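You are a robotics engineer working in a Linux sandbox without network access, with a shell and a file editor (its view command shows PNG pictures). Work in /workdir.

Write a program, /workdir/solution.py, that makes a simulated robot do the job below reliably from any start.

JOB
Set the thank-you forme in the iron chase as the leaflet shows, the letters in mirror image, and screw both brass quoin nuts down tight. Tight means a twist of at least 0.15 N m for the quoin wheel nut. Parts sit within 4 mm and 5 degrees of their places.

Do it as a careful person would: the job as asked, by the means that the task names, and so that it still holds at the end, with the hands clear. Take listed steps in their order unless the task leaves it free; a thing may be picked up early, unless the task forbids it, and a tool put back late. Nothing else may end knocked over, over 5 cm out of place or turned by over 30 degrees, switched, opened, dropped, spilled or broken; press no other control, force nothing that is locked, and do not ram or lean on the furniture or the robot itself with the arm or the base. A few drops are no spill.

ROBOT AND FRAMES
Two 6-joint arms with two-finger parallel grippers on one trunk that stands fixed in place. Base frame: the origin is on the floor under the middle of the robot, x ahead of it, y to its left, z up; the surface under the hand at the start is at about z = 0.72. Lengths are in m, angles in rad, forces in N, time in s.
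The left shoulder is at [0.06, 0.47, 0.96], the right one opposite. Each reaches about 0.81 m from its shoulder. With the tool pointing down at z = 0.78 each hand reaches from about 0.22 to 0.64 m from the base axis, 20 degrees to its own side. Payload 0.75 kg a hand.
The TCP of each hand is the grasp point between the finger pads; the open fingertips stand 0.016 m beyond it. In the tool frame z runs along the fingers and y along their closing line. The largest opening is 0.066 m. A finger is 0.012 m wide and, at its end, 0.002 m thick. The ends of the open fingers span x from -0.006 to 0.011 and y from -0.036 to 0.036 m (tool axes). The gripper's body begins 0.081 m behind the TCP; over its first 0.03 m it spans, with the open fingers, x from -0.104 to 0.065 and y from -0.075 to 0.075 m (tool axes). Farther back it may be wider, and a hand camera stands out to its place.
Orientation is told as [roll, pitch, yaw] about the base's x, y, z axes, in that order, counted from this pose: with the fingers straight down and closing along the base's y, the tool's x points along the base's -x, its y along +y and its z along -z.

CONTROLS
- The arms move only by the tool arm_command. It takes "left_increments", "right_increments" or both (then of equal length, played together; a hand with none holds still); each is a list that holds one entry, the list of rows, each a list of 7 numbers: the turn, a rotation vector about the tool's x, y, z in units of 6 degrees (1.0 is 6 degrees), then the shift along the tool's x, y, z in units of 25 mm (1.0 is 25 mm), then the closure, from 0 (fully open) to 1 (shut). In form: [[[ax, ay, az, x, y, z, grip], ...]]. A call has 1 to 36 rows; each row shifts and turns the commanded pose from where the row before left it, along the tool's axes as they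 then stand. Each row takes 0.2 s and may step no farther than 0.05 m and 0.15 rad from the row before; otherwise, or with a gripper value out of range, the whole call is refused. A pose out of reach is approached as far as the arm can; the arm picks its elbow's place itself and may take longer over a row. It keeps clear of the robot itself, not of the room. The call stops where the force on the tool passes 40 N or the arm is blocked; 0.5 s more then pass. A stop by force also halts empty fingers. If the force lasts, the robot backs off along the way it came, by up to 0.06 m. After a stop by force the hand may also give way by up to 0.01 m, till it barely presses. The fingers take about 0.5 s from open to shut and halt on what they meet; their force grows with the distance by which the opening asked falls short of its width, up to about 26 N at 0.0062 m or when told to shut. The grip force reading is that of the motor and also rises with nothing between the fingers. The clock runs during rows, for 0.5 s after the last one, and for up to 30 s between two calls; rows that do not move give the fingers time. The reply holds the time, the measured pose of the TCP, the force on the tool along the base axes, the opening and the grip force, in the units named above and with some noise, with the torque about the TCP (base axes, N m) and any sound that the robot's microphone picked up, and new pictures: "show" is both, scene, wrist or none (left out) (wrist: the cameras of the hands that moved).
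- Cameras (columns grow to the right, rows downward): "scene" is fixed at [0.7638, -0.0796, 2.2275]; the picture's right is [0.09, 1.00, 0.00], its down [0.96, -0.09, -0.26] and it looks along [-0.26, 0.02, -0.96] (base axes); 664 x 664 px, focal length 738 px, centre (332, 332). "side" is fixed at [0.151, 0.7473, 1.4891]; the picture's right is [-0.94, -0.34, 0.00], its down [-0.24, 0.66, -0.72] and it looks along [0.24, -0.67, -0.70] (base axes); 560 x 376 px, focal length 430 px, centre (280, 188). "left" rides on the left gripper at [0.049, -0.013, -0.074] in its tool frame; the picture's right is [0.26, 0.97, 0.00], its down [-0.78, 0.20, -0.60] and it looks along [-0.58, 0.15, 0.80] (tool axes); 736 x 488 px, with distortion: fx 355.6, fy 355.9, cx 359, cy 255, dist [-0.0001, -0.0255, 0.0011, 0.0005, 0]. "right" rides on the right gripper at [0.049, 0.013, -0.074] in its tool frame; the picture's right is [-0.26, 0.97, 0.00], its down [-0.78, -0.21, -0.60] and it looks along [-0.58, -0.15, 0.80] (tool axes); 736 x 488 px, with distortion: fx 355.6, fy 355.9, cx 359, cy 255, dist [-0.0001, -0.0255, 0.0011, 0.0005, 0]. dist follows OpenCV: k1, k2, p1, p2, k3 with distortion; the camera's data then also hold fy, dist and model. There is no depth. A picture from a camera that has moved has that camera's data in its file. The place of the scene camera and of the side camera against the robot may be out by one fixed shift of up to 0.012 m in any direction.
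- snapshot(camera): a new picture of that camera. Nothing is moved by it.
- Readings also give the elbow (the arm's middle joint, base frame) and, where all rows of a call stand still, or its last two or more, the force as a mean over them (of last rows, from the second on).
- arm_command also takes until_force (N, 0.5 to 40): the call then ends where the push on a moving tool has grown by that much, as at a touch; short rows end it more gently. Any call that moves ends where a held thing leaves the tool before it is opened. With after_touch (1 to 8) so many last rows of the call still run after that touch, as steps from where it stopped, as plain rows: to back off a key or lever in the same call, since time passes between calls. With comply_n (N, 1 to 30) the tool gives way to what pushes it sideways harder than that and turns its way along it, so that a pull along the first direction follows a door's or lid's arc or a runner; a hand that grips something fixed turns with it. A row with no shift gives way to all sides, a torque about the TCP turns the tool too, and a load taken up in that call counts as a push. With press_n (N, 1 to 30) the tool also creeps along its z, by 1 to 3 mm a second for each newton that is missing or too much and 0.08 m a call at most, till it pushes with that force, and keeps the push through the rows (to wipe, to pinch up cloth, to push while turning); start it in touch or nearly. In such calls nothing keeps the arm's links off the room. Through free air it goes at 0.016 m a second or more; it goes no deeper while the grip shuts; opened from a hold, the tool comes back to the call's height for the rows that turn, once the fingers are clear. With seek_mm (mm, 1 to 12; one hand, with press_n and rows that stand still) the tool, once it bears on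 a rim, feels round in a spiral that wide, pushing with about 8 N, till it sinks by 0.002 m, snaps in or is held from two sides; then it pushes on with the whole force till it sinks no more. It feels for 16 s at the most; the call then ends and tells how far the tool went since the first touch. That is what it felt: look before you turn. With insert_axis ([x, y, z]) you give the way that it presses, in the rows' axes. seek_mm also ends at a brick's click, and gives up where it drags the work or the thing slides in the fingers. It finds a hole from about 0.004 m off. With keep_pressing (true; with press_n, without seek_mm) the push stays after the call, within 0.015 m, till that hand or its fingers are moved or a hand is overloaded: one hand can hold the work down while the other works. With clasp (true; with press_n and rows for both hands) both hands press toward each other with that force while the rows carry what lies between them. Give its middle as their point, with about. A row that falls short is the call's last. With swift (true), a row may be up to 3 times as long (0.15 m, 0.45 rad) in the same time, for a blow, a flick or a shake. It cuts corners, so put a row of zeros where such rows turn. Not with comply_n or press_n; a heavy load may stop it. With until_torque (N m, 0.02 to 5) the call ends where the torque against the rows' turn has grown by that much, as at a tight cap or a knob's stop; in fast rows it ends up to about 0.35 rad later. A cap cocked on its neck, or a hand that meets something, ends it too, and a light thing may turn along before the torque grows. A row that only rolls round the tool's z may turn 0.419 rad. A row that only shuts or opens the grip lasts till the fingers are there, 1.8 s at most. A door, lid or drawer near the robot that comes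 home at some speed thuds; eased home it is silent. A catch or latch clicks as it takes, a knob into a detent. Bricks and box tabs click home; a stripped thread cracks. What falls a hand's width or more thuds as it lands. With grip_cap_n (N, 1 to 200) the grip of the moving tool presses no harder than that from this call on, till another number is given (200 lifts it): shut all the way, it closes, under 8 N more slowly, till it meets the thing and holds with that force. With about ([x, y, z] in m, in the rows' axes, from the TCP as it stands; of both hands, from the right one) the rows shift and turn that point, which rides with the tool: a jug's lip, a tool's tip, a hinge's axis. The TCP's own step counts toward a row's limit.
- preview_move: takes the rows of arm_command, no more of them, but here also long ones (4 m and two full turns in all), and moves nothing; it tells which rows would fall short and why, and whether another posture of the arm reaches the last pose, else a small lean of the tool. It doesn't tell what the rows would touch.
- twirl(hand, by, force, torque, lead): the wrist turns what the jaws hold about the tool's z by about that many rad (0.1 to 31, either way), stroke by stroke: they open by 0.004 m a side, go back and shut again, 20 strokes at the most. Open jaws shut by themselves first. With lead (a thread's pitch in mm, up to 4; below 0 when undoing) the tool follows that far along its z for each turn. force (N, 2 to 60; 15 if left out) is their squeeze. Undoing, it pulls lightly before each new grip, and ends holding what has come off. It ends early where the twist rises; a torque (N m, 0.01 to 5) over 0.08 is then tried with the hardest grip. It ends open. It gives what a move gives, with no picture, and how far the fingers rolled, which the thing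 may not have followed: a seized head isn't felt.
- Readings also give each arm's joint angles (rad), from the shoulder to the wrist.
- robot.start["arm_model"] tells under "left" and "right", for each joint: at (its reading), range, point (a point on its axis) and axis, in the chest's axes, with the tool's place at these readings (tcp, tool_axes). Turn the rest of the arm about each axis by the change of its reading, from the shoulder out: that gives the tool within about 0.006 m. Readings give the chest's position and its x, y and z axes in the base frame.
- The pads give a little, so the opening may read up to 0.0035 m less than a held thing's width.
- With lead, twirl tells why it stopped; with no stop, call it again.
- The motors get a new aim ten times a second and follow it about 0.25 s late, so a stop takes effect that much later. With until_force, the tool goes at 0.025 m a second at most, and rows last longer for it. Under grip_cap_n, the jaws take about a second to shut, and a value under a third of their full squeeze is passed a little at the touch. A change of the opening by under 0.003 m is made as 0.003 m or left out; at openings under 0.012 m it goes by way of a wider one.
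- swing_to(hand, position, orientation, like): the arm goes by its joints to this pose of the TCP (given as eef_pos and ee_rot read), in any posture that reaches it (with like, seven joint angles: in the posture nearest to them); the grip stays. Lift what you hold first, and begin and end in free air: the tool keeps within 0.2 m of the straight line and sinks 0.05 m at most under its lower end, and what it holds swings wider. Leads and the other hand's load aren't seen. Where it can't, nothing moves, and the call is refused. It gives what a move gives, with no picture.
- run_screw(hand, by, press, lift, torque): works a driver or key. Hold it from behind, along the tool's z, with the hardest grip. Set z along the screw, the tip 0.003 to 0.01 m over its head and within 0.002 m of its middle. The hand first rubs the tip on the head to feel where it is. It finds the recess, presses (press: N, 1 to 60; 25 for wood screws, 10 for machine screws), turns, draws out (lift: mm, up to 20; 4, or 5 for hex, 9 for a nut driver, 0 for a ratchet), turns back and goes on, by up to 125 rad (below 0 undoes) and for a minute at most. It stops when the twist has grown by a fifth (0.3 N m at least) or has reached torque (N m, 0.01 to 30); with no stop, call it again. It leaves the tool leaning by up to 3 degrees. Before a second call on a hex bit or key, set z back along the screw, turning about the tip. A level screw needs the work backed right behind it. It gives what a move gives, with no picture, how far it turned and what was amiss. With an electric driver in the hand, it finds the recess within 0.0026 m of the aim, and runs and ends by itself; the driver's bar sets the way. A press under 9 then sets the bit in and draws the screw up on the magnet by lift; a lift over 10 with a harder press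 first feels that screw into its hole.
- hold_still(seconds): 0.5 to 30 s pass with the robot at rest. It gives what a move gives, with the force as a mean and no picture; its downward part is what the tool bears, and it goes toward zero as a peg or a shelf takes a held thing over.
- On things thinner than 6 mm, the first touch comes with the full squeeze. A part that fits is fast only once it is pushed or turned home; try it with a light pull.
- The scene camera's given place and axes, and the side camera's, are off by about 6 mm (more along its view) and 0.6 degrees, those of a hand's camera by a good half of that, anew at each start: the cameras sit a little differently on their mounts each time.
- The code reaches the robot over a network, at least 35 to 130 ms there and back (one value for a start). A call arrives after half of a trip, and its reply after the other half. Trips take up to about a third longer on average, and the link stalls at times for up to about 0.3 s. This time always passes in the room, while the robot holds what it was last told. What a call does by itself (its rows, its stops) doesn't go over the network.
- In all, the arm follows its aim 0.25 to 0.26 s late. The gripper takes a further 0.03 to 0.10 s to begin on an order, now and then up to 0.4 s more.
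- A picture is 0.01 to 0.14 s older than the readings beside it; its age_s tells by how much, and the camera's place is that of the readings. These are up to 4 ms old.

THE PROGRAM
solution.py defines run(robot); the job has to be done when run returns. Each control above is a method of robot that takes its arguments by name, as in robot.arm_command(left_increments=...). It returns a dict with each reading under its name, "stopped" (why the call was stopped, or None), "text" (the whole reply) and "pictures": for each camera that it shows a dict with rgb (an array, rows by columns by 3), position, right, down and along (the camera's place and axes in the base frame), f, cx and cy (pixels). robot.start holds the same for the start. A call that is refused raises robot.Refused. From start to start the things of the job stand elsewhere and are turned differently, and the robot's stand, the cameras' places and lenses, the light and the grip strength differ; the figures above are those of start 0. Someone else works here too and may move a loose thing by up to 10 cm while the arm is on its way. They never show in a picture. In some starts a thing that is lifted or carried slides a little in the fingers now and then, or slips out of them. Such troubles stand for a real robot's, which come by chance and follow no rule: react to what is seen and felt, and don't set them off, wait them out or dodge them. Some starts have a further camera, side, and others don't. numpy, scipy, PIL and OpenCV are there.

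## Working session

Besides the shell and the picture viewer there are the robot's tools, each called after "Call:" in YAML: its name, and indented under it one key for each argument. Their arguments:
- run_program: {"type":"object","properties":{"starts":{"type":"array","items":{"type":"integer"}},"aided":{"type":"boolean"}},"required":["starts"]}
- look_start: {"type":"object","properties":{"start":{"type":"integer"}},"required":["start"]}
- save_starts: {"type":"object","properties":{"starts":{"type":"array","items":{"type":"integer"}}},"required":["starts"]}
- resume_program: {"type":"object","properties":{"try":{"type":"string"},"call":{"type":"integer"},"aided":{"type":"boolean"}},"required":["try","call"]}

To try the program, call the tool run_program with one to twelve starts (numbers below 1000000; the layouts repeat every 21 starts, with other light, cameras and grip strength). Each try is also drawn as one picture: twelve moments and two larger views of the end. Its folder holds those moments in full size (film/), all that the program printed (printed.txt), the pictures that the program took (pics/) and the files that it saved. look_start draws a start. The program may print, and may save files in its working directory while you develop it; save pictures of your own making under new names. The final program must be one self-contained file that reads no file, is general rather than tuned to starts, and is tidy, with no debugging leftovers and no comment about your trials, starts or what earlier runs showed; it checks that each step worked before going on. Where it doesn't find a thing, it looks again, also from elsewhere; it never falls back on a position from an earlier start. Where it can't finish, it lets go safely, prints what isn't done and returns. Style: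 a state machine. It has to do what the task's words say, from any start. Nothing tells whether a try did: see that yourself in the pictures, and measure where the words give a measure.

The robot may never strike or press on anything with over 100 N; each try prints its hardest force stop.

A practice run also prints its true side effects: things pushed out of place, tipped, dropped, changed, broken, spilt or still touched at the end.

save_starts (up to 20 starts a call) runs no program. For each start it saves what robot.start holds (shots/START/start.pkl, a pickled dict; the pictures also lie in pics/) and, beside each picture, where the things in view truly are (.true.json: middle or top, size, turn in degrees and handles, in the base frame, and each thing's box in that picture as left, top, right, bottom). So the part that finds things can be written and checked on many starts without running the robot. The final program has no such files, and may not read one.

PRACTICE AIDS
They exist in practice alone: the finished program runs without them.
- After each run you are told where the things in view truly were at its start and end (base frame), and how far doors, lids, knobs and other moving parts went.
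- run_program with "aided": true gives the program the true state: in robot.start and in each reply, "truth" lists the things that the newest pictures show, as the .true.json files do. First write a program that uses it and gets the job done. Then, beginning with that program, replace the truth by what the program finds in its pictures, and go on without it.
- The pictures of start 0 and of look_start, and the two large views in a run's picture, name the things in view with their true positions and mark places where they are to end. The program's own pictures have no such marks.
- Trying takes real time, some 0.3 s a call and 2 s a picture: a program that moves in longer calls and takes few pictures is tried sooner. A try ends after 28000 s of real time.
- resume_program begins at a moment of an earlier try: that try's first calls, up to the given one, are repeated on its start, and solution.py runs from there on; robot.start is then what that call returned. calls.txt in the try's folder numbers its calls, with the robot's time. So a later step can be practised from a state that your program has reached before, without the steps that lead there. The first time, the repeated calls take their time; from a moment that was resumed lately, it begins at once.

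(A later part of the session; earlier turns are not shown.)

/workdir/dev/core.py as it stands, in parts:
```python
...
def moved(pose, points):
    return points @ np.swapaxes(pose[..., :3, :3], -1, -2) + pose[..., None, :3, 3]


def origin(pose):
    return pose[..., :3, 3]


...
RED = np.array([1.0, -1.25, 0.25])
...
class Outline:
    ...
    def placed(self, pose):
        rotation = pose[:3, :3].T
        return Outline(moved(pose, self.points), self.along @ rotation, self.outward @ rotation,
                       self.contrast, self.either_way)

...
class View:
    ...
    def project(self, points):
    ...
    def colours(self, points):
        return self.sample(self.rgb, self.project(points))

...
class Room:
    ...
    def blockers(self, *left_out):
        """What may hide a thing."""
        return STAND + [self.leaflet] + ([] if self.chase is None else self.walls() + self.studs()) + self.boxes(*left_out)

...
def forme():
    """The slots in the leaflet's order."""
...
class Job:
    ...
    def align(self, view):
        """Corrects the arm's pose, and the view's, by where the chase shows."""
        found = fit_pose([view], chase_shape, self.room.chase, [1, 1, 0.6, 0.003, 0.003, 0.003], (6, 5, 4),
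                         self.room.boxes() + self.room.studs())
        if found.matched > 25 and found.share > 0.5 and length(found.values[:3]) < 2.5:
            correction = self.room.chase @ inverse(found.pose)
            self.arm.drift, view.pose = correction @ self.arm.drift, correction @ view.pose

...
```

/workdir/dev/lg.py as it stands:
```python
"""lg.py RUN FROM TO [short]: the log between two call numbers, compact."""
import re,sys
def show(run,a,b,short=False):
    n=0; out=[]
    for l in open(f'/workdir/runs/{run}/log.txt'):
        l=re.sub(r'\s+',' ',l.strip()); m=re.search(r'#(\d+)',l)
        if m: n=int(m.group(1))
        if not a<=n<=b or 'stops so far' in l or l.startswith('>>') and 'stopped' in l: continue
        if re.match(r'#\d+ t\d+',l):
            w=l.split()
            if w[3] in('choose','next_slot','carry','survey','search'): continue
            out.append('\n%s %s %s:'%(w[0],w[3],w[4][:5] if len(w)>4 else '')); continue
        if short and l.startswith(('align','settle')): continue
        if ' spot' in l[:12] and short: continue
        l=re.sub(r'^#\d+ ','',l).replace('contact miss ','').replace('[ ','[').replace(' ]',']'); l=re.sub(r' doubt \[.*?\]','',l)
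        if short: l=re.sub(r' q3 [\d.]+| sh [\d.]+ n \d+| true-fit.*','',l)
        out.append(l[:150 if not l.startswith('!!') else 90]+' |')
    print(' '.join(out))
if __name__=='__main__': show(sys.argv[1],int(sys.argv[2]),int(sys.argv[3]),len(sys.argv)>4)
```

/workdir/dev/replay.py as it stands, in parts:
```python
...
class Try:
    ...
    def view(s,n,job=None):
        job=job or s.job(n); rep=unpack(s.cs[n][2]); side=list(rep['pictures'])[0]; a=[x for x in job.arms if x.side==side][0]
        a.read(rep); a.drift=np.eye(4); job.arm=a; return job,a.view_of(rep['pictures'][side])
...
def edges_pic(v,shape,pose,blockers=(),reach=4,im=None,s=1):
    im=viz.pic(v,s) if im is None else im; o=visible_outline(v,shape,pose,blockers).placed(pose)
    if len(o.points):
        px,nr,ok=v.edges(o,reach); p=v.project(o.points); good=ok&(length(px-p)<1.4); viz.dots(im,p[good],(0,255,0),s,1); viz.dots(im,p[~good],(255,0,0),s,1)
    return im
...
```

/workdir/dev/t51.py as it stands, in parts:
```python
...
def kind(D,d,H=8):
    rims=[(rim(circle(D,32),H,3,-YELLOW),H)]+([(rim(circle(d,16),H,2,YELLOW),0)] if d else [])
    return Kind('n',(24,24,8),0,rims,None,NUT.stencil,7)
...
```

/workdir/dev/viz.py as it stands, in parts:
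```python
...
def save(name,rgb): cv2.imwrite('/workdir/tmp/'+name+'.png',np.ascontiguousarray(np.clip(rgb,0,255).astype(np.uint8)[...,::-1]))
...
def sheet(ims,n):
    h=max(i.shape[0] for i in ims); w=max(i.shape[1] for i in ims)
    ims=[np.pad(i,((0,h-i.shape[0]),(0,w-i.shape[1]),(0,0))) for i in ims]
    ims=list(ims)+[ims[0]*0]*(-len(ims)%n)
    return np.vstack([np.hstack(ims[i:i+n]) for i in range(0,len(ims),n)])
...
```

```bash
cd /workdir/dev
cp -r ../src ../tmp/src_v7; grep -n "reglet\|quoin$\|review" ../runs/025_start106/log.txt | grep -v "^[0-9]*:   " | tr '\n' ' ' | cut -c1-1500; echo; grep -n "near reglet" ../runs/025_start106/log.txt | cut -c1-150
```

```text
366:#452 t970 cpu133 choose reglet 367:#452 t970 cpu133 inspect reglet 369:#455 t975 cpu134 grasp reglet 377:#464 t1000 cpu142 carry reglet 378:#466 t1006 cpu143 set_down reglet 384:#472 t1016 cpu143 choose reglet 385:#472 t1016 cpu143 nudge reglet 393:#480 t1032 cpu143 nudge reglet 402:#488 t1044 cpu144 nudge reglet 411:#496 t1056 cpu145 nudge reglet 421:#506 t1070 cpu145 nudge reglet 430:#514 t1083 cpu146 nudge reglet 439:#522 t1095 cpu147 nudge reglet 448:#533 t1110 cpu148 nudge reglet 457:#541 t1122 cpu148 nudge reglet 466:#549 t1135 cpu149 nudge reglet 475:#557 t1147 cpu150 nudge reglet 479:#559 t1149 cpu150 next_slot reglet 794:#891 t1826 cpu216 choose quoin 795:#891 t1826 cpu216 review quoin 827:#894 t1832 cpu216 choose reglet 828:#894 t1832 cpu216 nudge reglet 833:#899 t1840 cpu217 next_slot reglet 834:#899 t1840 cpu217 choose quoin 835:#899 t1840 cpu217 inspect quoin 837:#902 t1845 cpu220 grasp quoin 845:#911 t1863 cpu220 carry quoin 846:#913 t1868 cpu221 seat_quoin quoin 851:#916 t1872 cpu221 sink_quoin quoin 856:#921 t1878 cpu221 choose quoin 857:#921 t1878 cpu221 check_quoin quoin 860:#923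 t1880 cpu221 next_slot quoin 861:#923 t1880 cpu221 choose quoin 862:#923 t1880 cpu221 inspect quoin 864:#926 t1886 cpu223 grasp quoin 872:#935 t1903 cpu224 carry quoin 873:#937 t1909 cpu224 seat_quoin quoin 878:#941 t1914 cpu224 sink_quoin quoin 883:#946 t1920 cpu224 choose quoin 884:#946 t1920 cpu224 check_quoin quoin 887:#948 t1922 cpu224 next_slot quoin 

371:   #458 near reglet sh 1.00 n 48 moved [-2.9 -0.  -0.   0.   0.   0.1] doubt [0.6 0.1 0.2] 
387:   #474 near reglet sh 0.94 n 44 moved [ 1. -1.  0. -0. -0. -1.] doubt [1.  0.1 0.2] 
395:   #482 near reglet sh 0.93 n 52 moved [  5.5 -11.7   0.    0.    0.    2.1] doubt [0.2 0.1 0.2] 
396:   #482 near reglet sh 0.93 n 52 moved [ 5.3  1.9 -0.   0.  -0.   2.1] doubt [0.2 0.1 0.2] 
404:   #490 near reglet sh 0.93 n 52 moved [11.3  0.3 -0.   0.   0.   0.1] doubt [0.3 0.1 0.2] 
405:   #490 near reglet sh 0.93 n 52 moved [11.3  1.8  0.   0.  -0.   0.1] doubt [0.3 0.1 0.2] 
413:   #498 near reglet sh 0.93 n 52 moved [ 1.6 -0.1  0.   0.  -0.   0.1] doubt [0.3 0.1 0.2] 
414:   #498 near reglet sh 0.93 n 52 moved [ 1.6  2.   0.   0.  -0.   0.1] doubt [0.3 0.1 0.2] 
423:   #508 near reglet sh 0.95 n 52 moved [ 1.4  0.   0.   0.  -0.   0.1] doubt [0.3 0.1 0.2] 
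424:   #508 near reglet sh 0.95 n 52 moved [ 1.5  2.1 -0.   0.   0.   0.1] doubt [0.3 0.1 0.2] 
432:   #516 near reglet sh 0.93 n 52 moved [ 4.2 -0.1  0.   0.  -0.  -0. ] doubt [0.3 0.1 0.2] 
433:   #516 near reglet sh 0.93 n 52 moved [ 4.2  2.3  0.   0.  -0.  -0. ] doubt [0.3 0.1 0.2] 
441:   #524 near reglet sh 0.95 n 52 moved [ 1.7 -0.   0.   0.  -0.   0.1] doubt [0.3 0.1 0.2] 
442:   #524 near reglet sh 0.95 n 52 moved [ 1.8  2.3  0.   0.  -0.   0.1] doubt [0.3 0.1 0.2] 
450:   #535 near reglet sh 0.93 n 52 moved [ 6.   0.3  0.   0.  -0.   0. ] doubt [0.3 0.1 0.2] 
451:   #535 near reglet sh 0.93 n 52 moved [ 6.1  2.8  0.   0.  -0.   0. ] doubt [0.3 0.1 0.2] 
459:   #543 near reglet sh 0.95 n 52 moved [ 4.5 -0.3 -0.   0.   0.   0.1] doubt [0.3 0.1 0.2] 
460:   #543 near reglet sh 0.95 n 52 moved [ 4.6  2.7 -0.   0.   0.   0.1] doubt [0.3 0.1 0.2] 
468:   #551 near reglet sh 0.93 n 52 moved [ 5.1  0.1  0.   0.  -0.  -0.1] doubt [0.3 0.1 0.2] 
469:   #551 near reglet sh 0.93 n 52 moved [ 5.2  3.1  0.   0.  -0.  -0.1] doubt [0.3 0.1 0.2] 
477:   #559 near reglet sh 0.93 n 52 moved [ 8.3 -0.3  0.   0.  -0.   0.2] doubt [0.3 0.1 0.2] 
478:   #559 near reglet sh 0.93 n 52 moved [ 8.3  2.8  0.   0.  -0.   0.2] doubt [0.3 0.1 0.2] 
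811:   #894 near reglet sh 0.62 n 10 moved [-2.4 -2.8  0.   0.  -0.  -2.9] doubt [2.  0.2 0.2] 
812:   #894 near reglet sh 0.64 n 14 moved [ 3.6 -1.2  0.   0.  -0.  -6.1] doubt [0.7 0.3 0.2] 
830:   #896 near reglet sh 0.94 n 16 moved [-2.4 -2.8  0.   0.  -0.  -3. ] doubt [2.  0.2 0.2] 
832:   #899 near reglet sh 0.79 n 23 moved [-2.1 -4.7 -0.   0.   0.  -4.1] doubt [0.4 0.2 0.2] 
```

View /workdir/runs/025_start106/film.png

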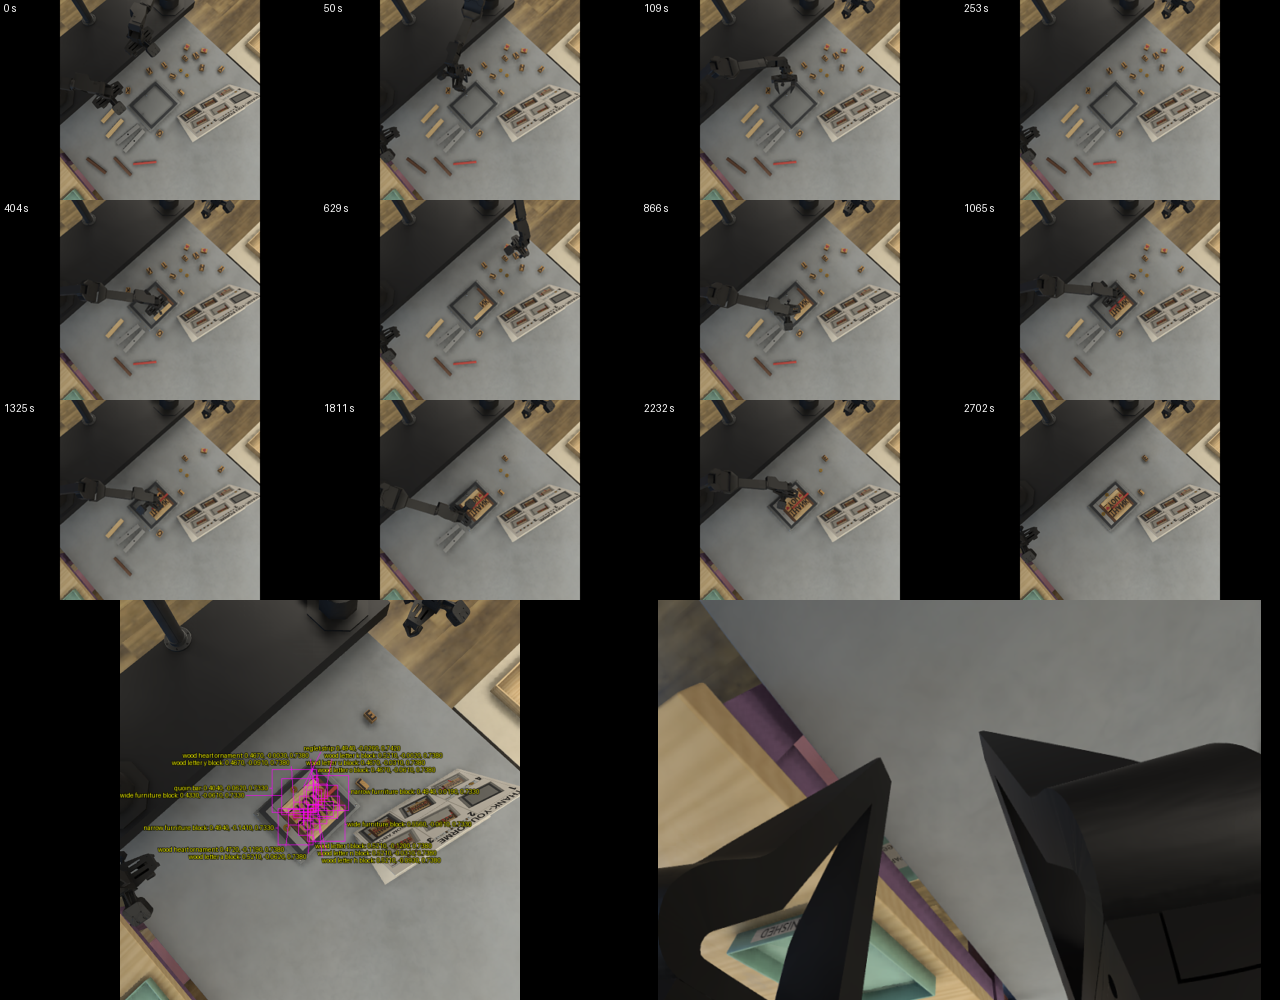

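```bash
cd /workdir/dev; export OMP_NUM_THREADS=1 OPENBLAS_NUM_THREADS=1; python lg.py 025_start106 452 560 | cut -c1-700; cat t64.py; python t64.py 025_start106 474 482 490 498 559 894
```

```text
near T sh 0.98 n 58 moved [-0.5 5.5 -0.1 -0. -0. 0.5] | near T sh 0.98 n 58 moved [-0.5 -0.1 -0.1 -0. -0. 0.5] | 
#452 inspect regle: spot reg:0.85 quo:0.73 nar:0.72 edge -692 | 
#455 grasp regle: plan awk 2.4 right tilt 25 tip [-23.7 0. 3.6] w 12 gap [16. 2.9] 477.8 -66.5 726.0 89.6d | near reglet sh 1.00 n 48 moved [-2.9 -0. -0. 0. 0. 0.1] | settle 1.2 -> 1.2 in 0 | [-0.3 0.3 -1.2] F [-14. -1.2 4.6] tq 0.03 op 24.3 q3 0.84 | settle 1.2 -> 1.2 in 0 | in hand sh 0.88 n 28 [0.1 -0. -1.6 -0.4 -1.4 0.2] open 11.0 | in hand sh 0.88 n 28 [0. -0.1 -0.3 -0. -0.1 0.1] open 11.0 | 
#466 set_down regle: in hand sh 0.88 n 30 [0. -0.1 -0. -0. 0.1 0.1] open 11.0 | align [0.1 -0. 0.3] | settle 1.1 -> 1.1 in 0 | [2.4 1. 3.4] F [-6.9 -5.7 5.1] tq 0.12 op 11.0 q3 1.31 | [2.8 1.5 4.9] F [1.2 0.1 8.6] tq 0.02 op 11.0 q3 1.31 | 
#472 nudge regle: align [-0.2 0.2 -0.3] | near reglet sh 0.94 n 44 moved [1. -1. 0. -0. -0. -1.] | push dir -0 gaps [13.6 0.6] right tilt 7 open 56 stroke 22.6 | settle 1.7 -> 1.7 in 0 | [-1.8 -0.1 -1.3] F [-9.7 -10.4 2.4] tq 0.00 op 55.9 q3 1.04 | [-4.4 1.7 -0.3] F [-15. -12.9 4.8] tq 0.02 op 55.9 q3 0.90 | [0.3 1.8 0.4] F [12.9 13.8 -6.1] tq -0.01 op 55.9 q3 0.96 | 
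#480 nudge regle: align [-0.4 0.1 -0.3] | near reglet sh 0.93 n 52 moved [5.5 -11.7 0. 0. 0. 2.1] | near reglet sh 0.93 n 52 moved [5.3 1.9 -0. 0. -0. 2.1] | push dir -0 gaps [1.5 -4.7] right tilt 7 open 56 stroke 11.5 | settle 1.7 -> 1.7 in 0 | [-1. 0.4 -0.3] F [-7.8 -8.2 3.1] tq -0.02 op 55.9 q3 0.94 | [-5.6 2.1 -1.7] F [-15.7 -15.1 4.3] tq 0.01 op 55.9 q3 0.86 | [0.9 0. 0.3] F [13.5 13.8 -5.8] tq -0.02 op 55.9 q3 0.92 | 
#488 nudge regle: align [-0.3 0. -0.2] | near reglet sh 0.93 n 52 moved [11.3 0.3 -0. 0. 0. 0.1] | near reglet sh 0.93 n 52 moved [11.3 1.8 0. 0. -0. 0.1] | push dir -0 gaps [2.1 -16.] right tilt 9 open 56 stroke 13.1 | settle 1.8 -> 1.8 in 0 | [0.3 -0.2 -0.8] F [-7.2 -9. 2.4] tq -0.00 op 55.9 q3 0.99 | [-6.3 1.2 -2.5] F [-16.1 -13.9 3.7] tq -0.01 op 55.9 q3 0.92 | [0.7 -0.7 0.7] F [12.4 13.1 -5.6] tq -0.02 op 55.9 q3 0.98 | 
#496 nudge regle: align [-0.2 0.2 0.] | near reglet sh 0.93 n 52 moved [1.6 -0.1 0. 0. -0. 0.1] | near reglet sh 0.93 n 52 moved [1.6 2. 0. 0. -0. 0.1] | push dir -0 gaps [2.1 -17.6] right tilt 9 open 56 stroke 14.1 | settle 2.7 -> 1.2 in 1 | [2.2 2.3 2.8] F [-3.1 -4.2 2.9] tq -0.02 op 55.9 q3 0.97 | [-1.2 -0.1 -0.3] F [-0.8 -1.6 2.6] tq 0.02 op 55.9 q3 0.98 | [-7.2 2.2 -2.1] F [-13.5 -10.6 5.8] tq -0.05 op 56.2 q3 0.90 | [2.1 -0.5 1.] F [14.1 13.9 -5.9] tq 0.01 op 55.9 q3 0.95 | 
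#506 nudge regle: align [-0.3 0. 0.] | near reglet sh 0.95 n 52 moved [1.4 0. 0. 0. -0. 0.1] | near reglet sh 0.95 n 52 moved [1.5 2.1 -0. 0. 0. 0.1] | push dir -0 gaps [2.3 -19.] right tilt 9 open 56 stroke 15.3 | settle 1.5 -> 1.5 in 0 | [-1.2 -0.2 -1.9] F [-0.3 -0.9 3.4] tq -0.04 op 55.9 q3 0.98 | [-8.1 3.3 -2.7] F [-17. -15.2 4.4] tq -0.08 op 55.9 q3 0.88 | [0.5 0. -0.5] F [12.5 13.5 -6.] tq -0.06 op 55.9 q3 0.95 | 
#514 nudge regle: align [-0. 0.2 -0.1] | near reglet sh 0.93 n 52 moved [4.2 -0.1 0. 0. -0. -0.] | near reglet sh 0.93 n 52 moved [4.2 2.3 0. 0. -0. -0.] | push dir -0 gaps [2.3 -23.1] right tilt 9 open 56 stroke 16.3 | settle 1.5 -> 1.5 in 0 | [-0. 0.9 0.4] F [-8.4 -8.4 3.7] tq -0.02 op 55.9 q3 0.95 | [-9.2 3.3 -2.3] F [-15.9 -13.5 3.6] tq -0.09 op 55.9 q3 0.86 | [0.6 0.6 1.3] F [13.7 14.5 -5.5] tq -0.01 op 55.9 q3 0.91 | 
#522 nudge regle: align [0. -0. -0.2] | near reglet sh 0.95 n 52 moved [1.7 -0. 0. 0. -0. 0.1] | near reglet sh 0.95 n 52 moved [1.8 2.3 0. 0. -0. 0.1] | push dir -0 gaps [2.4 -24.9] right tilt 9 open 56 stroke 16.4 | settle 2.7 -> 0.7 in 3 | [-0.4 -0.4 -1.6] F [-7.1 -8.3 3.6] tq -0.01 op 55.9 q3 0.93 | [-9.4 4.7 -3.2] F [-18.9 -15.5 6.2] tq -0.09 op 56.2 q3 0.82 | [0.9 0.9 0.6] F [13.5 15.5 -5.9] tq -0.01 op 55.9 q3 0.89 | 
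#533 nudge regle: align [-0.4 -0.1 -0.] | near reglet sh 0.93 n 52 moved [6. 0.3 0. 0. -0. 0.] | near reglet sh 0.93 n 52 moved [6.1 2.8 0. 0. -0. 0.] | push dir -0 gaps [3. -30.8] right tilt 9 open 56 stroke 17.0 | settle 1.9 -> 1.9 in 0 | [-0.8 -0.6 -2.5] F [-7.9 -8.2 2.6] tq -0.03 op 55.9 q3 0.89 | [-9.3 4. -3.] F [-17.3 -16. 5.3] tq -0.11 op 56.2 q3 0.77 | [0.9 1.7 2.9] F [15.3 15.6 -6.3] tq 0.00 op 55.9 q3 0.84 | 
#541 nudge regle: align [-0.1 -0.1 -0.1] | near reglet sh 0.95 n 52 moved [4.5 -0.3 -0. 0. 0. 0.1] | near reglet sh 0.95 n 52 moved [4.6 2.7 -0. 0. 0. 0.1] | push dir -0 gaps [2.9 -35.4] right tilt 9 open 56 stroke 16.9 | settle 2.0 -> 2.0 in 0 | [-0.2 -2.3 -2.4] F [-9.3 -10.9 2.9] tq -0.04 op 55.9 q3 0.87 | [-9.3 3.1 -3.] F [-17.6 -17.2 5.2] tq -0.08 op 55.9 q3 0.75 | [1.8 0.3 1.8] F [14.6 16.3 -5.1] tq -0.00 op 55.9 q3 0.81 | 
#549 nudge regle: align [-0.2 -0.2 -0.1] | near reglet sh 0.93 n 52 moved [5.1 0.1 0. 0. -0. -0.1] | near reglet sh 0.93 n 52 moved [5.2 3.1 0. 0. -0. -0.1] | push dir -0 gaps [3.1 -40.5] right tilt 9 open 56 stroke 17.1 | settle 1.0 -> 1.0 in 0 | [-0. -0.8 0.4] F [-5.1 -7.6 3.] tq -0.04 op 55.9 q3 0.97 | [-9.3 4.5 -3.2] F [-17.8 -14.6 5.8] tq -0.05 op 55.9 q3 0.86 | [0.3 0.6 0.6] F [13.6 14.9 -5.5] tq 0.01 op 55.9 q3 0.92 | 
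#557 nudge regle: align [-0.1 -0.1 -0.1] | near reglet sh 0.93 n 52 moved [8.3 -0.3 0. 0. -0. 0.2] | near reglet sh 0.93 n 52 moved [8.3 2.8 0. 0. -0. 0.2] | 
#559 inspect heart:
from replay import *
from core import *
T=Try(sys.argv[1]); ims=[]
for n in map(int,sys.argv[2:]):
    while not T.cs[n][2].get('pictures'): n+=1
    j,v=T.view(n); im=viz.pic(v); cv2.putText(im,str(n),(5,20),0,.7,(255,255,0),2); ims.append(im)
viz.save('a',viz.sheet(ims,2))
```

View /workdir/tmp/a.png

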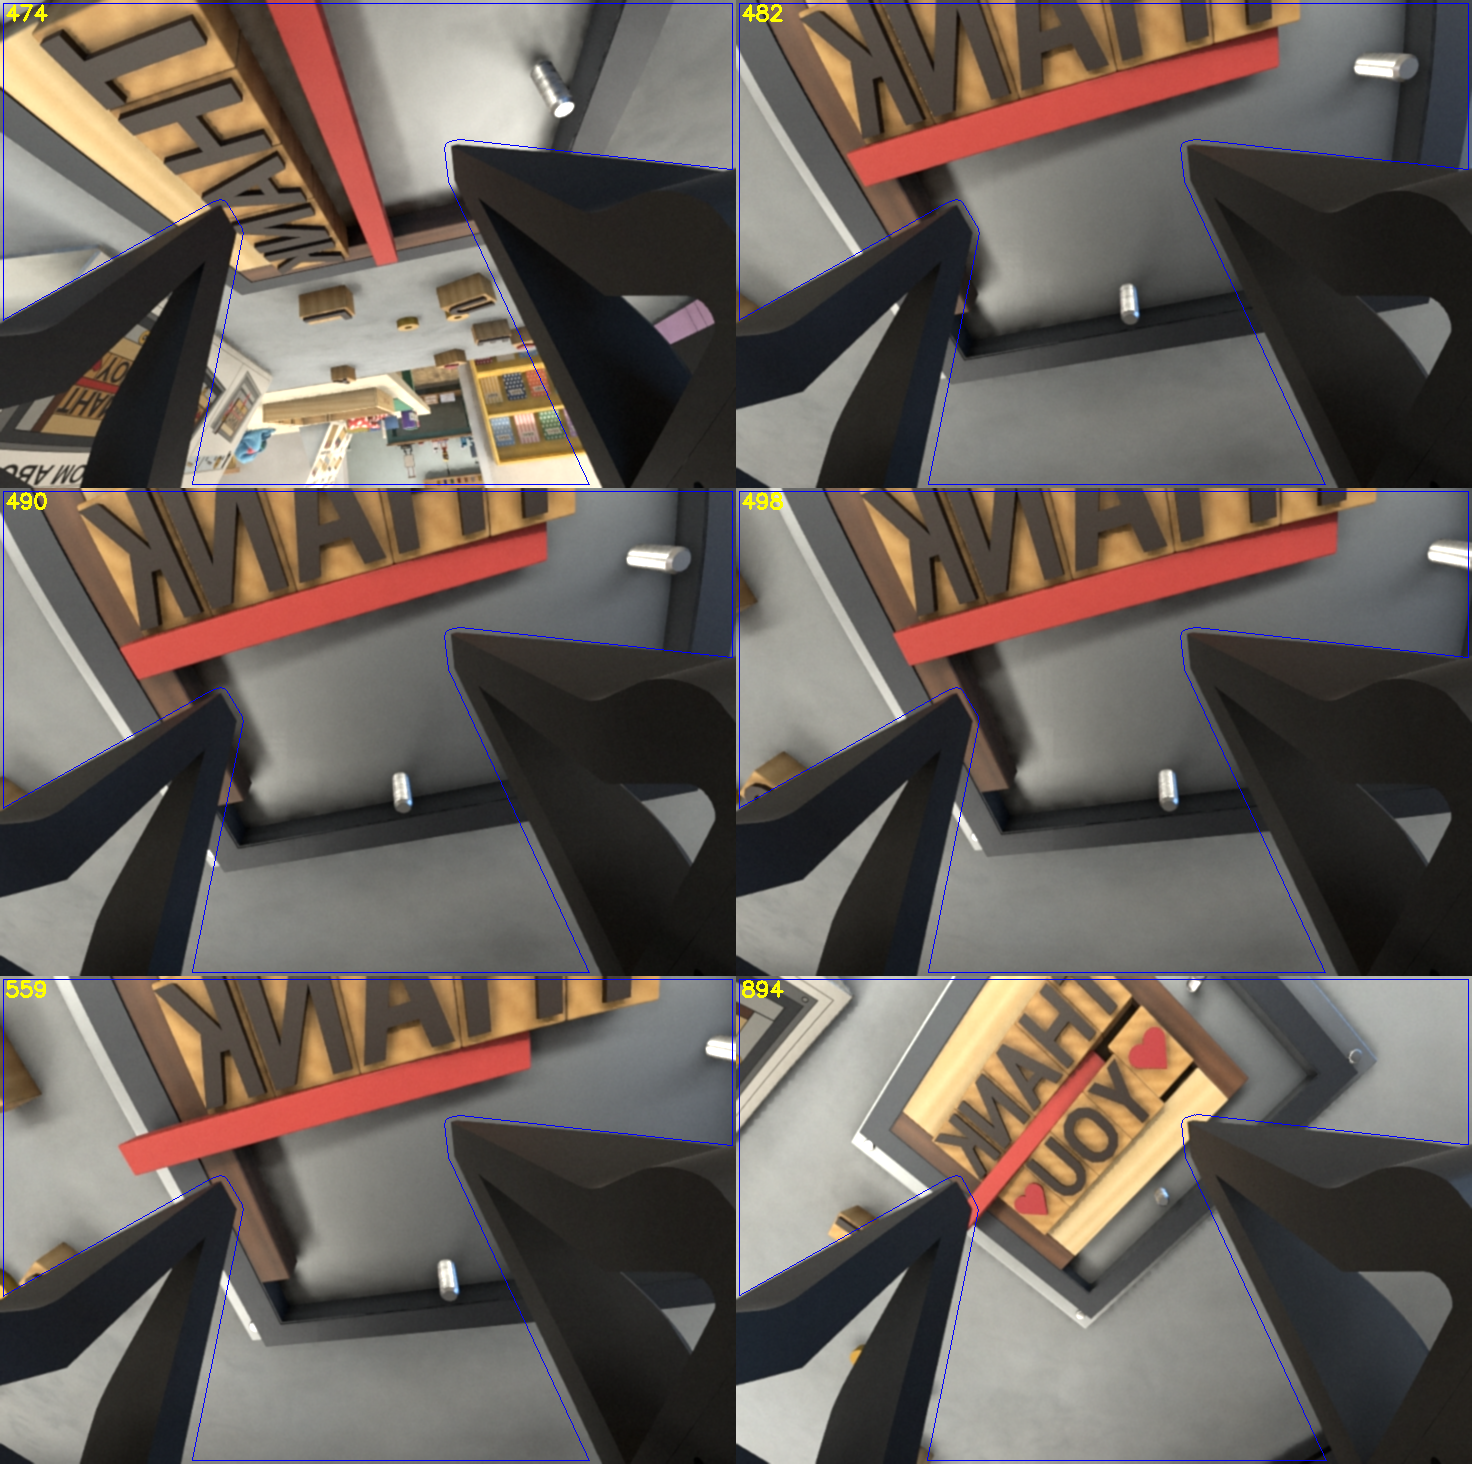

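```bash
cd /workdir/dev; export OMP_NUM_THREADS=1 OPENBLAS_NUM_THREADS=1; grep -n "^!!" ../runs/025_start110/log.txt | cut -c1-90 | head -5; n=$(grep -m1 "^!!.*nudge" ../runs/025_start110/log.txt | sed 's/!! #\([0-9]*\).*/\1/'); python lg.py 025_start110 $((n-62)) $((n+45)) | cut -c1-650
```

```text
569:!! #670 grasp: the fingers do not get down beside the part
749:!! #825 nudge: the narrow furniture is not where it was
758:!! #837 grasp: no way to take it
768:!! #855 inspect: the narrow furniture is not where it was
811:!! #873 inspect: the narrow furniture is not where it was
spot nar:0.91 edge -598 | 
#763 grasp narro: plan awk 2.0 right tilt 0 tip [-53.6 0. 3.] w 16 gap [5. 7.] 488.2 -47.4 726.0 3.3d | near narrow furniture sh 1.00 n 27 moved [0. -0.8 0. 0. -0. -0.1] | settle 2.7 -> 1.2 in 2 | [2.3 0.8 2.4] F [-1.2 0.7 4.1] tq 0.05 op 28.0 q3 1.30 | [0.6 0.7 1.4] F [1.6 0.6 2.9] tq -0.03 op 28.0 q3 1.31 | settle 1.0 -> 1.0 in 0 | in hand sh 1.00 n 20 [-0.3 0.5 -0.1 -0. 0. 0.1] open 15.0 | in hand sh 1.00 n 20 [0. 0. -0.1 -0. 0.1 0.] open 15.0 | 
#778 set_down narro: in hand sh 1.00 n 20 [-0. -0.1 0.1 0. -0.3 -0.1] open 15.0 | align [0. 0. 0.] | settle 1.1 -> 1.1 in 0 | [1.5 1.1 2.] F [-1.3 -2.3 5.] tq -0.02 op 15.0 q3 0.98 | 
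#783 nudge narro: align [-0.1 0.2 0.2] | near narrow furniture sh 1.00 n 28 moved [-1.3 0.6 0. -0. -0. -0.2] | push dir 90 gaps [5.5 9.7] right tilt 14 open 56 stroke 16.2 | settle 1.6 -> 1.6 in 0 | [-1.4 0.3 0.3] F [-7.5 -6.3 4.1] tq 0.04 op 56.0 q3 1.02 | [0.5 -3.7 -2.1] F [-12.6 -12.4 3.] tq 0.02 op 56.0 q3 0.92 | [0.6 2.2 2.5] F [13.7 11.9 -5.6] tq 0.07 op 56.0 q3 0.98 | 
#791 nudge narro: align [-0.5 0.3 0.2] | near narrow furniture sh 0.42 n 40 moved [-0.1 5.7 -0.3 0. 0. -3.5] | near narrow furniture sh 0.87 n 52 moved [-0. 5.6 -0.1 0. 0. -3.3] | push dir -0 gaps [5.2 -9.9] right tilt 14 open 0 stroke 15.2 | settle 2.4 -> 2.4 in 0 | [-0.7 -0.8 -0.8] F [-2.3 -3. 3.4] tq -0.03 op 0.0 q3 1.21 | [-2.7 0.2 -1.5] F [-8.1 -10.4 2.5] tq 0.03 op 0.0 q3 1.15 | [0.4 0.8 1.9] F [8.8 11.4 -6.1] tq -0.05 op 0.0 q3 1.19 | 
#799 nudge narro: align [-0.3 -0. -0.] | near narrow furniture sh 0.61 n 35 moved [5.2 -7. -0. -0. 0. -0.3] | near narrow furniture sh 0.61 n 35 moved [-0.1 -7. -0. -0. 0. -0.3] | 
#801 review quoin: align [0.1 -0. -0.] | near narrow furniture sh 1.00 n 60 moved [-1.4 -0.4 -0. 0. 0. -0.3] | near narrow furniture sh 1.00 n 60 moved [-1.1 0. -0.1 -0. 0. -0.1] | near wide furniture sh 1.00 n 55 moved [-3.7 0.1 -0.1 0. -0. -0.1] | near wide furniture sh 1.00 n 55 moved [0.6 -0.1 -0.1 0. -0. 0.] | near K sh 0.97 n 84 moved [0.7 0.2 -0. -0. -0. 0.] | near K sh 0.97 n 84 moved [0.3 0.2 -0. -0. -0. 0.1] | near N sh 0.94 n 96 moved [0.7 0. -0. -0. 0. 0.] | near N sh 0.94 n 96 moved [0.4 -0.1 -0. -0. 0. -0.1] | near A sh 0.96 n 73 moved [-0.1 0.5 -0. 0. -0. -0.1] | near A sh 0.96 n 73 moved [0.1 -0.2 -0. 0. -0. -0.] | near H sh 0
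#805 nudge narro: align [0. -0.1 0.] | near narrow furniture sh 1.00 n 60 moved [0.1 0. -0. -0. 0. 0.] | push dir -0 gaps [1. -0.] left tilt 6 open 0 stroke 10.0 | settle 0.8 -> 0.8 in 0 | [-0.7 0.1 -0.4] F [-5.6 3.9 3.] tq -0.05 op 0.0 q3 1.53 | [-4. 0.1 -2.2] F [-10.5 7.6 3.4] tq 0.08 op 0.0 q3 1.49 | [1.3 -2.4 1.7] F [8.4 -7.2 -4.8] tq 0.04 op 0.0 q3 1.52 | 
#814 nudge narro: align [-0.3 -0.1 -0.1] | near narrow furniture sh 0.29 n 5 moved [1. 8.8 -0. -0. -0. 3.3] | near narrow furniture sh 0.29 n 5 moved [0.1 8.8 -0. -0. -0. 3.3] | align [-0.6 0.7 -0.2] | near narrow furniture sh 0.38 n 23 moved [1.3 3.7 -0.1 0. 0. -0.7] | near narrow furniture sh 0.38 n 23 moved [0.3 3.4 -0.1 0. 0. -0.6] | align [-0.1 0.1 0.1] | near narrow furniture sh 0.33 n 20 moved [1.2 3.2 -0.1 0. -0. -1.2] | near narrow furniture sh 0.33 n 20 moved [0.3 3.2 -0.1 0. -0. -1.2] | align [-0.3 -0. 0.4] | near narrow furniture sh 0.37 n 22 moved [1.4 2. -0.1 0. 0. 0.6] | near narrow furniture sh 0.43 n 26 moved [0.4 2.1 -0.1 0.
#825 recover narro: 
#828 retrieve narro: retrieve 0.09 [484.8 118.5 746.4] [-19.4 -2.5 -7.8] | retrieve 0.49 [494.4 123.1 733.3] [57.2 0.2 -0.3] | retrieve 0.38 [495.1 122.3 736.1] [45.5 0. -0.1] | 
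#837 grasp narro: plan NONE | !! #837 grasp: no way to take it | 
#837 recover narro: 
#840 retrieve narro: retrieve 0.46 [494.9 123.1 733.6] [55.4 0.3 -0.3] | retrieve 0.22 [491.1 126.3 740.] [0. 0. -1.5] | retrieve 0.55 [494. 117. 725.7] [0.1 0. -0.1] flat | 
#849 inspect narro: spot edge -598 | spot L:0.71 edge -598 | !! #855 inspect: the narrow furniture is not where it was | 
#855 recover narro: 
#858 review narro: align [-0.1 -0. 0.] | near wide furniture sh 1.00 n 63 moved [-0. 0. -0.1 0. -0. 0.] | near wide furniture sh 1.00 n 63 moved [0.6 -0. -0.1 0. -0. 0.] | near K sh 0.97 n 84 moved [-0.1 -0. -0. -0. -0. -0.1] | near K sh 0.97 n 84 moved [0.3 0.2 -0. -0. -0. -0.] | near N sh 0.95 n 97 moved [0. -0. -0. 0. 0. 0.3] | near N sh 0.95 n 97 moved [0.4 -0.1 -0. 0. 0. 0.1] | near A sh 0.95 n 72 moved [0.2 -0. -0. 0. -0. 0.1] | near A sh 0.95 n 72 moved [0.3 -0.2 -0. 0. -0. 0.1] | near H sh 0.91 n 87 moved [-0. -0.1 0. 0. 0. 0.3] | near H sh 0.98 n 94 moved [0.4 -0.1 0. 0. 0. 0.2] | near T sh 1.00 n 59 moved [-0. 0. -0. 0. 0. 0.2] | ne
#867 inspect narro: spot edge -598 |
```

```bash
cd /workdir/dev; export OMP_NUM_THREADS=1 OPENBLAS_NUM_THREADS=1; cat > t86.py <<'E'
"""t86.py RUN n...: small sheet of hand pictures."""
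from replay import *
from core import *
T=Try(sys.argv[1]); ims=[]
for n in map(int,sys.argv[2:]):
    while not T.cs[n][2].get('pictures'): n+=1
    j,v=T.view(n); im=cv2.resize(viz.pic(v)[:400],None,fx=.75,fy=.75,interpolation=cv2.INTER_AREA); cv2.putText(im,str(n),(5,20),0,.7,(255,255,0),2); ims.append(im)
viz.save('a',viz.sheet(ims,2))
E
python t86.py 025_start110 804 807 816 819 834 861
```

```text
(no output)
```

View /workdir/tmp/a.png

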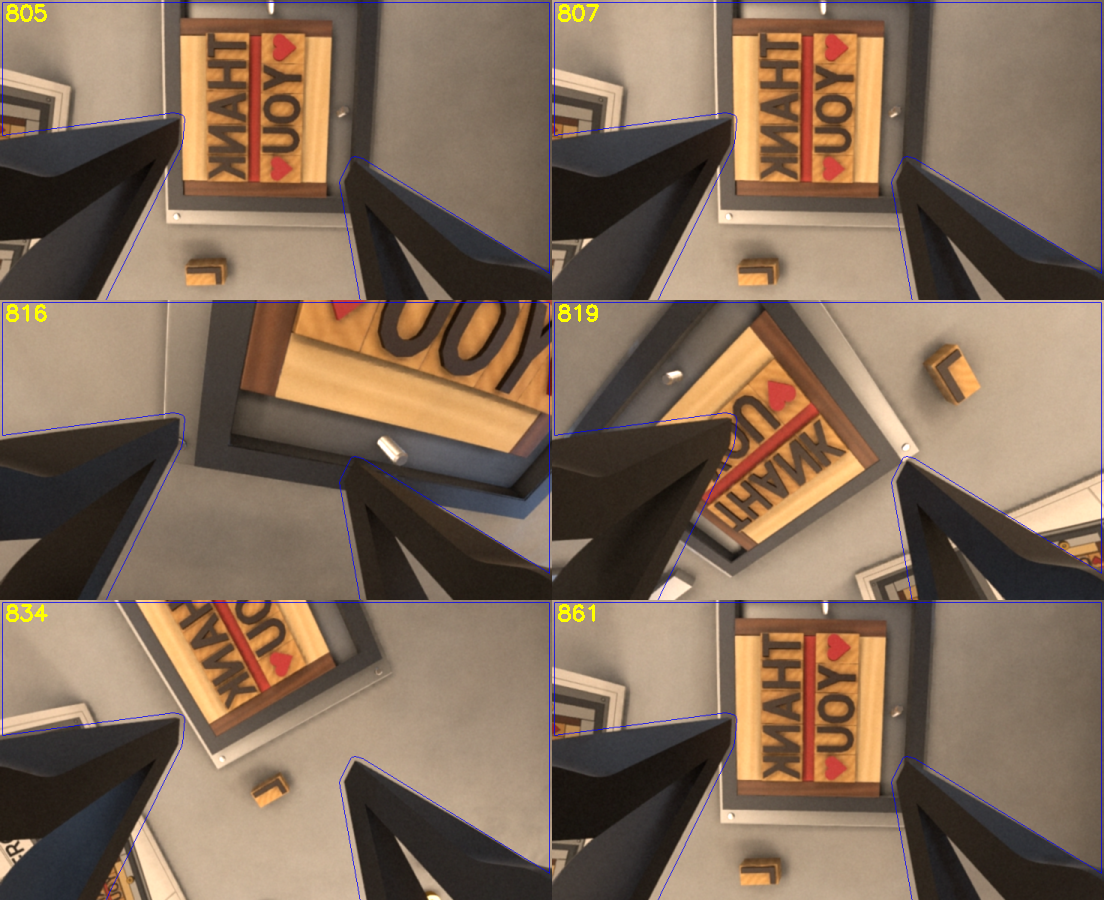

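```bash
cd /workdir; cat src/30_sight.py
```

```text
# ------------------------------------------------------------------- sight

BRIGHT = np.array([1.0, 1.0, 1.0]) / 3
YELLOW = np.array([0.0, 1.0, -1.0])
RED = np.array([1.0, -1.25, 0.25])
GREEN = np.array([0.0, 1.3, -0.5])


@dataclass
class Outline:
    """Points on edges; across each edge, going outward, the colour rises along contrast."""
    points: np.ndarray
    along: np.ndarray
    outward: np.ndarray
    contrast: np.ndarray
    either_way: np.ndarray

    def __getitem__(self, keep):
        return Outline(*(field[keep] for field in vars(self).values()))

    def __add__(self, other):
        return Outline(*(np.concatenate(pair) for pair in zip(vars(self).values(), vars(other).values())))

    def placed(self, pose):
        rotation = pose[:3, :3].T
        return Outline(moved(pose, self.points), self.along @ rotation, self.outward @ rotation,
                       self.contrast, self.either_way)

    def facing(self, eye):
        """How squarely the eye looks at the wall under each point: below 0 it is hidden."""
        return ((eye - self.points) * self.outward).sum(1) / length(eye - self.points)

    def silhouette(self, eye, depth):
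        """The outline of a prism with this top rim: its foot where the wall is in view.

        A tall wall that is seen at a grazing angle has no colour of its own, and is left out.
        """
        facing = self.facing(eye)
        outline = replace(self, points=self.points - np.outer(facing > 0, [0, 0, depth]))
        return outline[(facing < 0.015) | (facing > 0.15) | (depth < 10)]


def rim(corners, z, step, contrast, either_way=False):
    """Outline of a level polygon, counter-clockwise about its inside."""
    corners = np.c_[corners, np.full(len(corners), z)]
    corners = corners[length(corners - np.roll(corners, 1, 0)) > 0]
    points, along = [], []
    for start, end in zip(corners, np.roll(corners, -1, 0)):
        count = max(1, round(length(end - start) / step))
        points.append(start + np.outer((np.arange(count) + 0.5) / count, end - start))
        along.append(np.tile((end - start) / length(end - start), (count, 1)))
    points, along = np.concatenate(points), np.concatenate(along)
    return Outline(points, along, np.cross(along, [0, 0, 1]), np.tile(contrast, (len(points), 1)),
                   np.full(len(points), either_way))


def rectangle(long, wide):
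    return np.array([[1, 1], [-1, 1], [-1, -1], [1, -1]]) * [long / 2, wide / 2]


def circle(diameter, count):
    angles = np.arange(count) * 2 * np.pi / count
    return np.c_[np.cos(angles), np.sin(angles)] * diameter / 2 / np.cos(np.pi / count)


class View:
    """A picture and the pose of its camera (right, down, along)."""

    def __init__(self, picture, pose=None):
        axes = np.array([picture["right"], picture["down"], picture["along"]]).T
        self.pose = frame(axes, np.array(picture["position"]) * 1000) if pose is None else pose
        self.rgb = cv2.GaussianBlur(picture["rgb"].astype(np.float32), (0, 0), 0.7)
        self.focal = np.array([picture["f"], picture.get("fy", picture["f"])])
        self.centre = np.array([picture["cx"], picture["cy"]])
        self.distortion = picture.get("dist", np.zeros(5))
        self.free = np.zeros(self.rgb.shape[:2], np.uint8)
        self.free[3:-3, 3:-3] = 1

    @property
    def eye(self):
        return origin(self.pose)

    def project(self, points):
        local = (points - self.eye) @ self.pose[:3, :3]
        x, y = (local[..., i] / np.maximum(local[..., 2], 1.0) for i in (0, 1))
        k1, k2, p1, p2, k3 = self.distortion
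        r2 = np.minimum(x * x + y * y, 2.0)
        gain = 1 + r2 * (k1 + r2 * (k2 + r2 * k3))
        bent = [x * gain + 2 * p1 * x * y + p2 * (r2 + 2 * x * x), y * gain + p1 * (r2 + 2 * y * y) + 2 * p2 * x * y]
        return np.clip(np.stack(bent, -1) * self.focal + self.centre, -9000, 9000)

    def rays(self, pixels):
        """Unit vectors through these pixels, in the camera's own frame."""
        plain = ((pixels - self.centre) / self.focal).reshape(-1, 1, 2)
        plain = cv2.undistortPoints(plain.astype(float), np.eye(3), np.array(self.distortion, float)).reshape(-1, 2)
        rays = np.c_[plain, np.ones(len(plain))]
        return (rays / length(rays)[:, None]).reshape(pixels.shape[:-1] + (3,))

    def on_level(self, pixels, z):
        """The points at height z that show at these pixels."""
        rays = self.rays(pixels) @ self.pose[:3, :3].T
        return self.eye + rays * ((z - self.eye[2]) / np.minimum(rays[..., 2], -1e-3))[..., None]

    def segments(self):
        """The ends of the long straight edges in the picture."""
        grey = np.clip(20 * np.sqrt(self.rgb @ BRIGHT), 0, 255).astype(np.uint8)
        lines = cv2.createLineSegmentDetector().detect(grey)[0]
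        ends = np.zeros((0, 2, 2)) if lines is None else lines.reshape(-1, 2, 2).astype(float)
        return ends[(length(ends[:, 0] - ends[:, 1]) > 30) & (self.sample(self.free, ends.mean(1)) > 0)]

    def hide(self, points, margin):
        """Blinds the view to the hull of these points."""
        hull = cv2.convexHull(np.round(self.project(points)).astype(np.int32))
        cv2.fillConvexPoly(self.free, hull, 0)
        cv2.polylines(self.free, [hull], True, 0, 2 * margin + 1)

    @staticmethod
    def sample(image, pixels):
        flat = pixels.reshape(-1, 2).astype(np.float32)
        rows = np.resize(flat, (len(flat) // 1024 + 1, 1024, 2))
        values = cv2.remap(image, rows, None, cv2.INTER_LINEAR).reshape((-1,) + image.shape[2:])
        return values[:len(flat)].reshape(pixels.shape[:-1] + image.shape[2:])

    def colours(self, points):
        return self.sample(self.rgb, self.project(points))

    def sees(self, points, blockers=()):
        seen = self.sample(self.free, self.project(points)) > 0
        for box in blockers:
            seen &= box.crossed(self.eye, points) > 0.985
        return seen

    def normals(self, outline):
        """Where an outline lies in the picture, with its direction and its outward normal there."""
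        pixels = self.project(outline.points)
        along = self.project(outline.points + 0.1 * outline.along) - pixels
        along /= length(along)[:, None] + 1e-12
        normal = along[:, ::-1] * [1, -1]
        outward = self.project(outline.points + 0.1 * outline.outward) - pixels
        return pixels, along, normal * np.sign((outward * normal).sum(1))[:, None]

    def edges(self, outline, reach):
        """For each point the strongest edge within reach (px): its pixel, its normal and whether it is clear."""
        pixels, along, normal = self.normals(outline)
        across = np.arange(-reach - 1, reach + 2)
        strips = (pixels[:, None, None] + across[:, None, None] * normal[:, None, None]
                  + np.arange(-2, 3)[:, None] * along[:, None, None])
        profile = (self.sample(self.rgb, strips).mean(2) * outline.contrast[:, None]).sum(2)
        slope = profile[:, 2:] - profile[:, :-2]
        slope = np.where(outline.either_way[:, None], np.abs(slope), slope)
        slope *= self.sample(self.free, strips[:, 1:-1, 2])
        before, middle, after = slope[:, :-2], slope[:, 1:-1], slope[:, 2:]
        peaks = np.where((middle >= before) & (middle > after), middle, 0)
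        best = (np.sqrt(np.maximum(peaks, 0)) * (1 - 0.5 * (across[2:-2] / reach) ** 2)).argmax(1)
        before, middle, after, peak = (a[np.arange(len(best)), best] for a in (before, middle, after, peaks))
        offset = across[2:-2][best] + np.clip(0.5 * (after - before) / (2 * middle - before - after + 1e-6), -1, 1)
        return pixels + offset[:, None] * normal, normal, peak > 2.5


@dataclass
class Fit:
    """Share tells how much of the outline lies on edges; least_share how much lies near edges in its worse direction."""
    values: np.ndarray
    doubt: np.ndarray
    matched: int
    share: float
    least_share: float
    pose: np.ndarray


def visible_outline(view, shape, pose, blockers=()):
    outline = shape(moved(inverse(pose), view.eye[None])[0])
    return outline[view.sees(moved(pose, outline.points), blockers)]


def fit(views, shape, poses_of, spread, reaches, start=None, blockers=()):
    """Finds the values for which the shape, at poses_of(values) in the views, lies on their edges.

    The values are taken to lie about spread from zero. Edges are sought within each of the reaches (px) in turn.
    """
    spread = np.maximum(spread, 1e-6)
    values = np.zeros(len(spread)) if start is None else start
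    prior = np.diag(1 / spread ** 2)

    def misses(trial):
        return np.concatenate([((view.project(moved(pose, points)) - pixels) * normal).sum(1)
                               for pose, (view, points, pixels, normal) in zip(poses_of(trial), matches)])

    for reach in reaches:
        matches, facings, clears = [], [], []
        for view, pose in zip(views, poses_of(values)):
            outline = visible_outline(view, shape, pose, blockers)
            pixels, normal, clear = view.edges(outline.placed(pose), reach)
            matches.append((view, outline.points[clear], pixels[clear], normal[clear]))
            facings.append(outline.outward[:, :2] ** 2)
            clears.append(clear)
        errors = misses(values)
        slopes = np.array([(misses(values + nudge) - errors) / nudge.sum() for nudge in np.diag(spread / 1000)]).T
        for scale in (reach, reach / 1.5, reach / 2, reach / 3):
            weighted = slopes.T / (1 + (errors / scale) ** 2) ** 2
            information = weighted @ slopes + prior
            step = -np.linalg.solve(information, weighted @ errors + prior @ values)
            values, errors = values + step, errors + slopes @ step
    clears, facings = np.concatenate(clears), np.concatenate(facings)
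    matched = int((np.abs(errors) < reaches[-1] / 3).sum())
    return Fit(values, np.sqrt(np.diag(np.linalg.inv(information))), matched, matched / max(len(clears), 1),
               ((clears @ facings + 0.5) / (facings.sum(0) + 1)).min(), poses_of(values)[0])


def fit_pose(views, shape, guess, spread, reaches=(8, 5, 3, 3), blockers=()):
    """Fits a pose that lies within about spread of the guess, along and about the guess's own axes."""
    return fit(views, shape, lambda values: [guess @ twist(values)] * len(views), np.array(spread, float), reaches,
               blockers=blockers)


def edge_scores(view, outline, poses, aside):
    """How well an outline meets edges in the view at each of the poses, by the colours so far to its sides."""
    outside, inside = (view.project(moved(poses, outline.points + way * outline.outward)) for way in (aside, -aside))
    rise = ((view.sample(view.rgb, outside) - view.sample(view.rgb, inside)) * outline.contrast).sum(-1)
    rise = np.where(outline.either_way, np.abs(rise), rise)
    return (np.tanh(rise / 20) * view.sample(view.free, outside) * view.sample(view.free, inside)).mean(-1)
```

```bash
cd /workdir/dev; export OMP_NUM_THREADS=1 OPENBLAS_NUM_THREADS=1; cat > t87.py <<'E'
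from replay import *
from core import *
T=Try(sys.argv[1]); ims=[]
for a in sys.argv[2:]:
    n,k=map(int,a.split(':'))
    while not T.cs[n][2].get('pictures'): n+=1
    j,v=T.view(n); j.align(v); sl=forme()[k]; pose=j.room.chase@sl.pose
    th=[t for s,t in j.room.placed.items() if np.allclose(s.pose,sl.pose)]
    bl=j.room.blockers(*th)
    im=edges_pic(v,sl.kind.shape,pose,bl,s=2); c=(v.project(origin(pose)[None])[0]*2).astype(int); c=np.clip(c,[270,230],[1472-270,976-230])
    im=im[c[1]-230:c[1]+230,c[0]-270:c[0]+270].copy(); cv2.putText(im,a+j.arm.side,(5,20),0,.7,(255,255,0),2); ims.append(im)
    P=moved(pose,np.array([[x,y,14] for y in (-14,-4,0,4,14) for x in (-40,0,40)])); col=v.colours(P).reshape(5,3,3).mean(1); print(a,j.arm.side,col.round().tolist(),(col@RED).round())
viz.save('a',viz.sheet(ims,2))
E
python t87.py 025_start110 807:0 816:0 819:0 822:0 793:14 801:14
```

```text
807:0 left [[146.0, 82.0, 49.0], [96.0, 62.0, 41.0], [100.0, 65.0, 43.0], [106.0, 67.0, 45.0], [72.0, 63.0, 55.0]] [56. 30. 30. 33.  7.]
816:0 left [[55.0, 36.0, 18.0], [27.0, 17.0, 11.0], [34.0, 21.0, 13.0], [1.0, 1.0, 0.0], [0.0, 0.0, 0.0]] [15.  9. 11.  0.  0.]
819:0 left [[160.0, 92.0, 54.0], [96.0, 62.0, 42.0], [102.0, 67.0, 45.0], [110.0, 72.0, 48.0], [74.0, 64.0, 56.0]] [59. 29. 30. 32.  8.]
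822:0 left [[147.0, 82.0, 45.0], [83.0, 51.0, 32.0], [90.0, 57.0, 36.0], [95.0, 58.0, 37.0], [54.0, 48.0, 42.0]] [56. 27. 29. 32.  5.]
793:14 right [[17.0, 12.0, 9.0], [91.0, 68.0, 52.0], [85.0, 66.0, 51.0], [73.0, 55.0, 42.0], [116.0, 78.0, 54.0]] [ 5. 18. 16. 15. 33.]
801:14 right [[108.0, 103.0, 91.0], [83.0, 61.0, 45.0], [79.0, 60.0, 45.0], [74.0, 56.0, 42.0], [138.0, 98.0, 58.0]] [ 2. 18. 16. 14. 29.]
```

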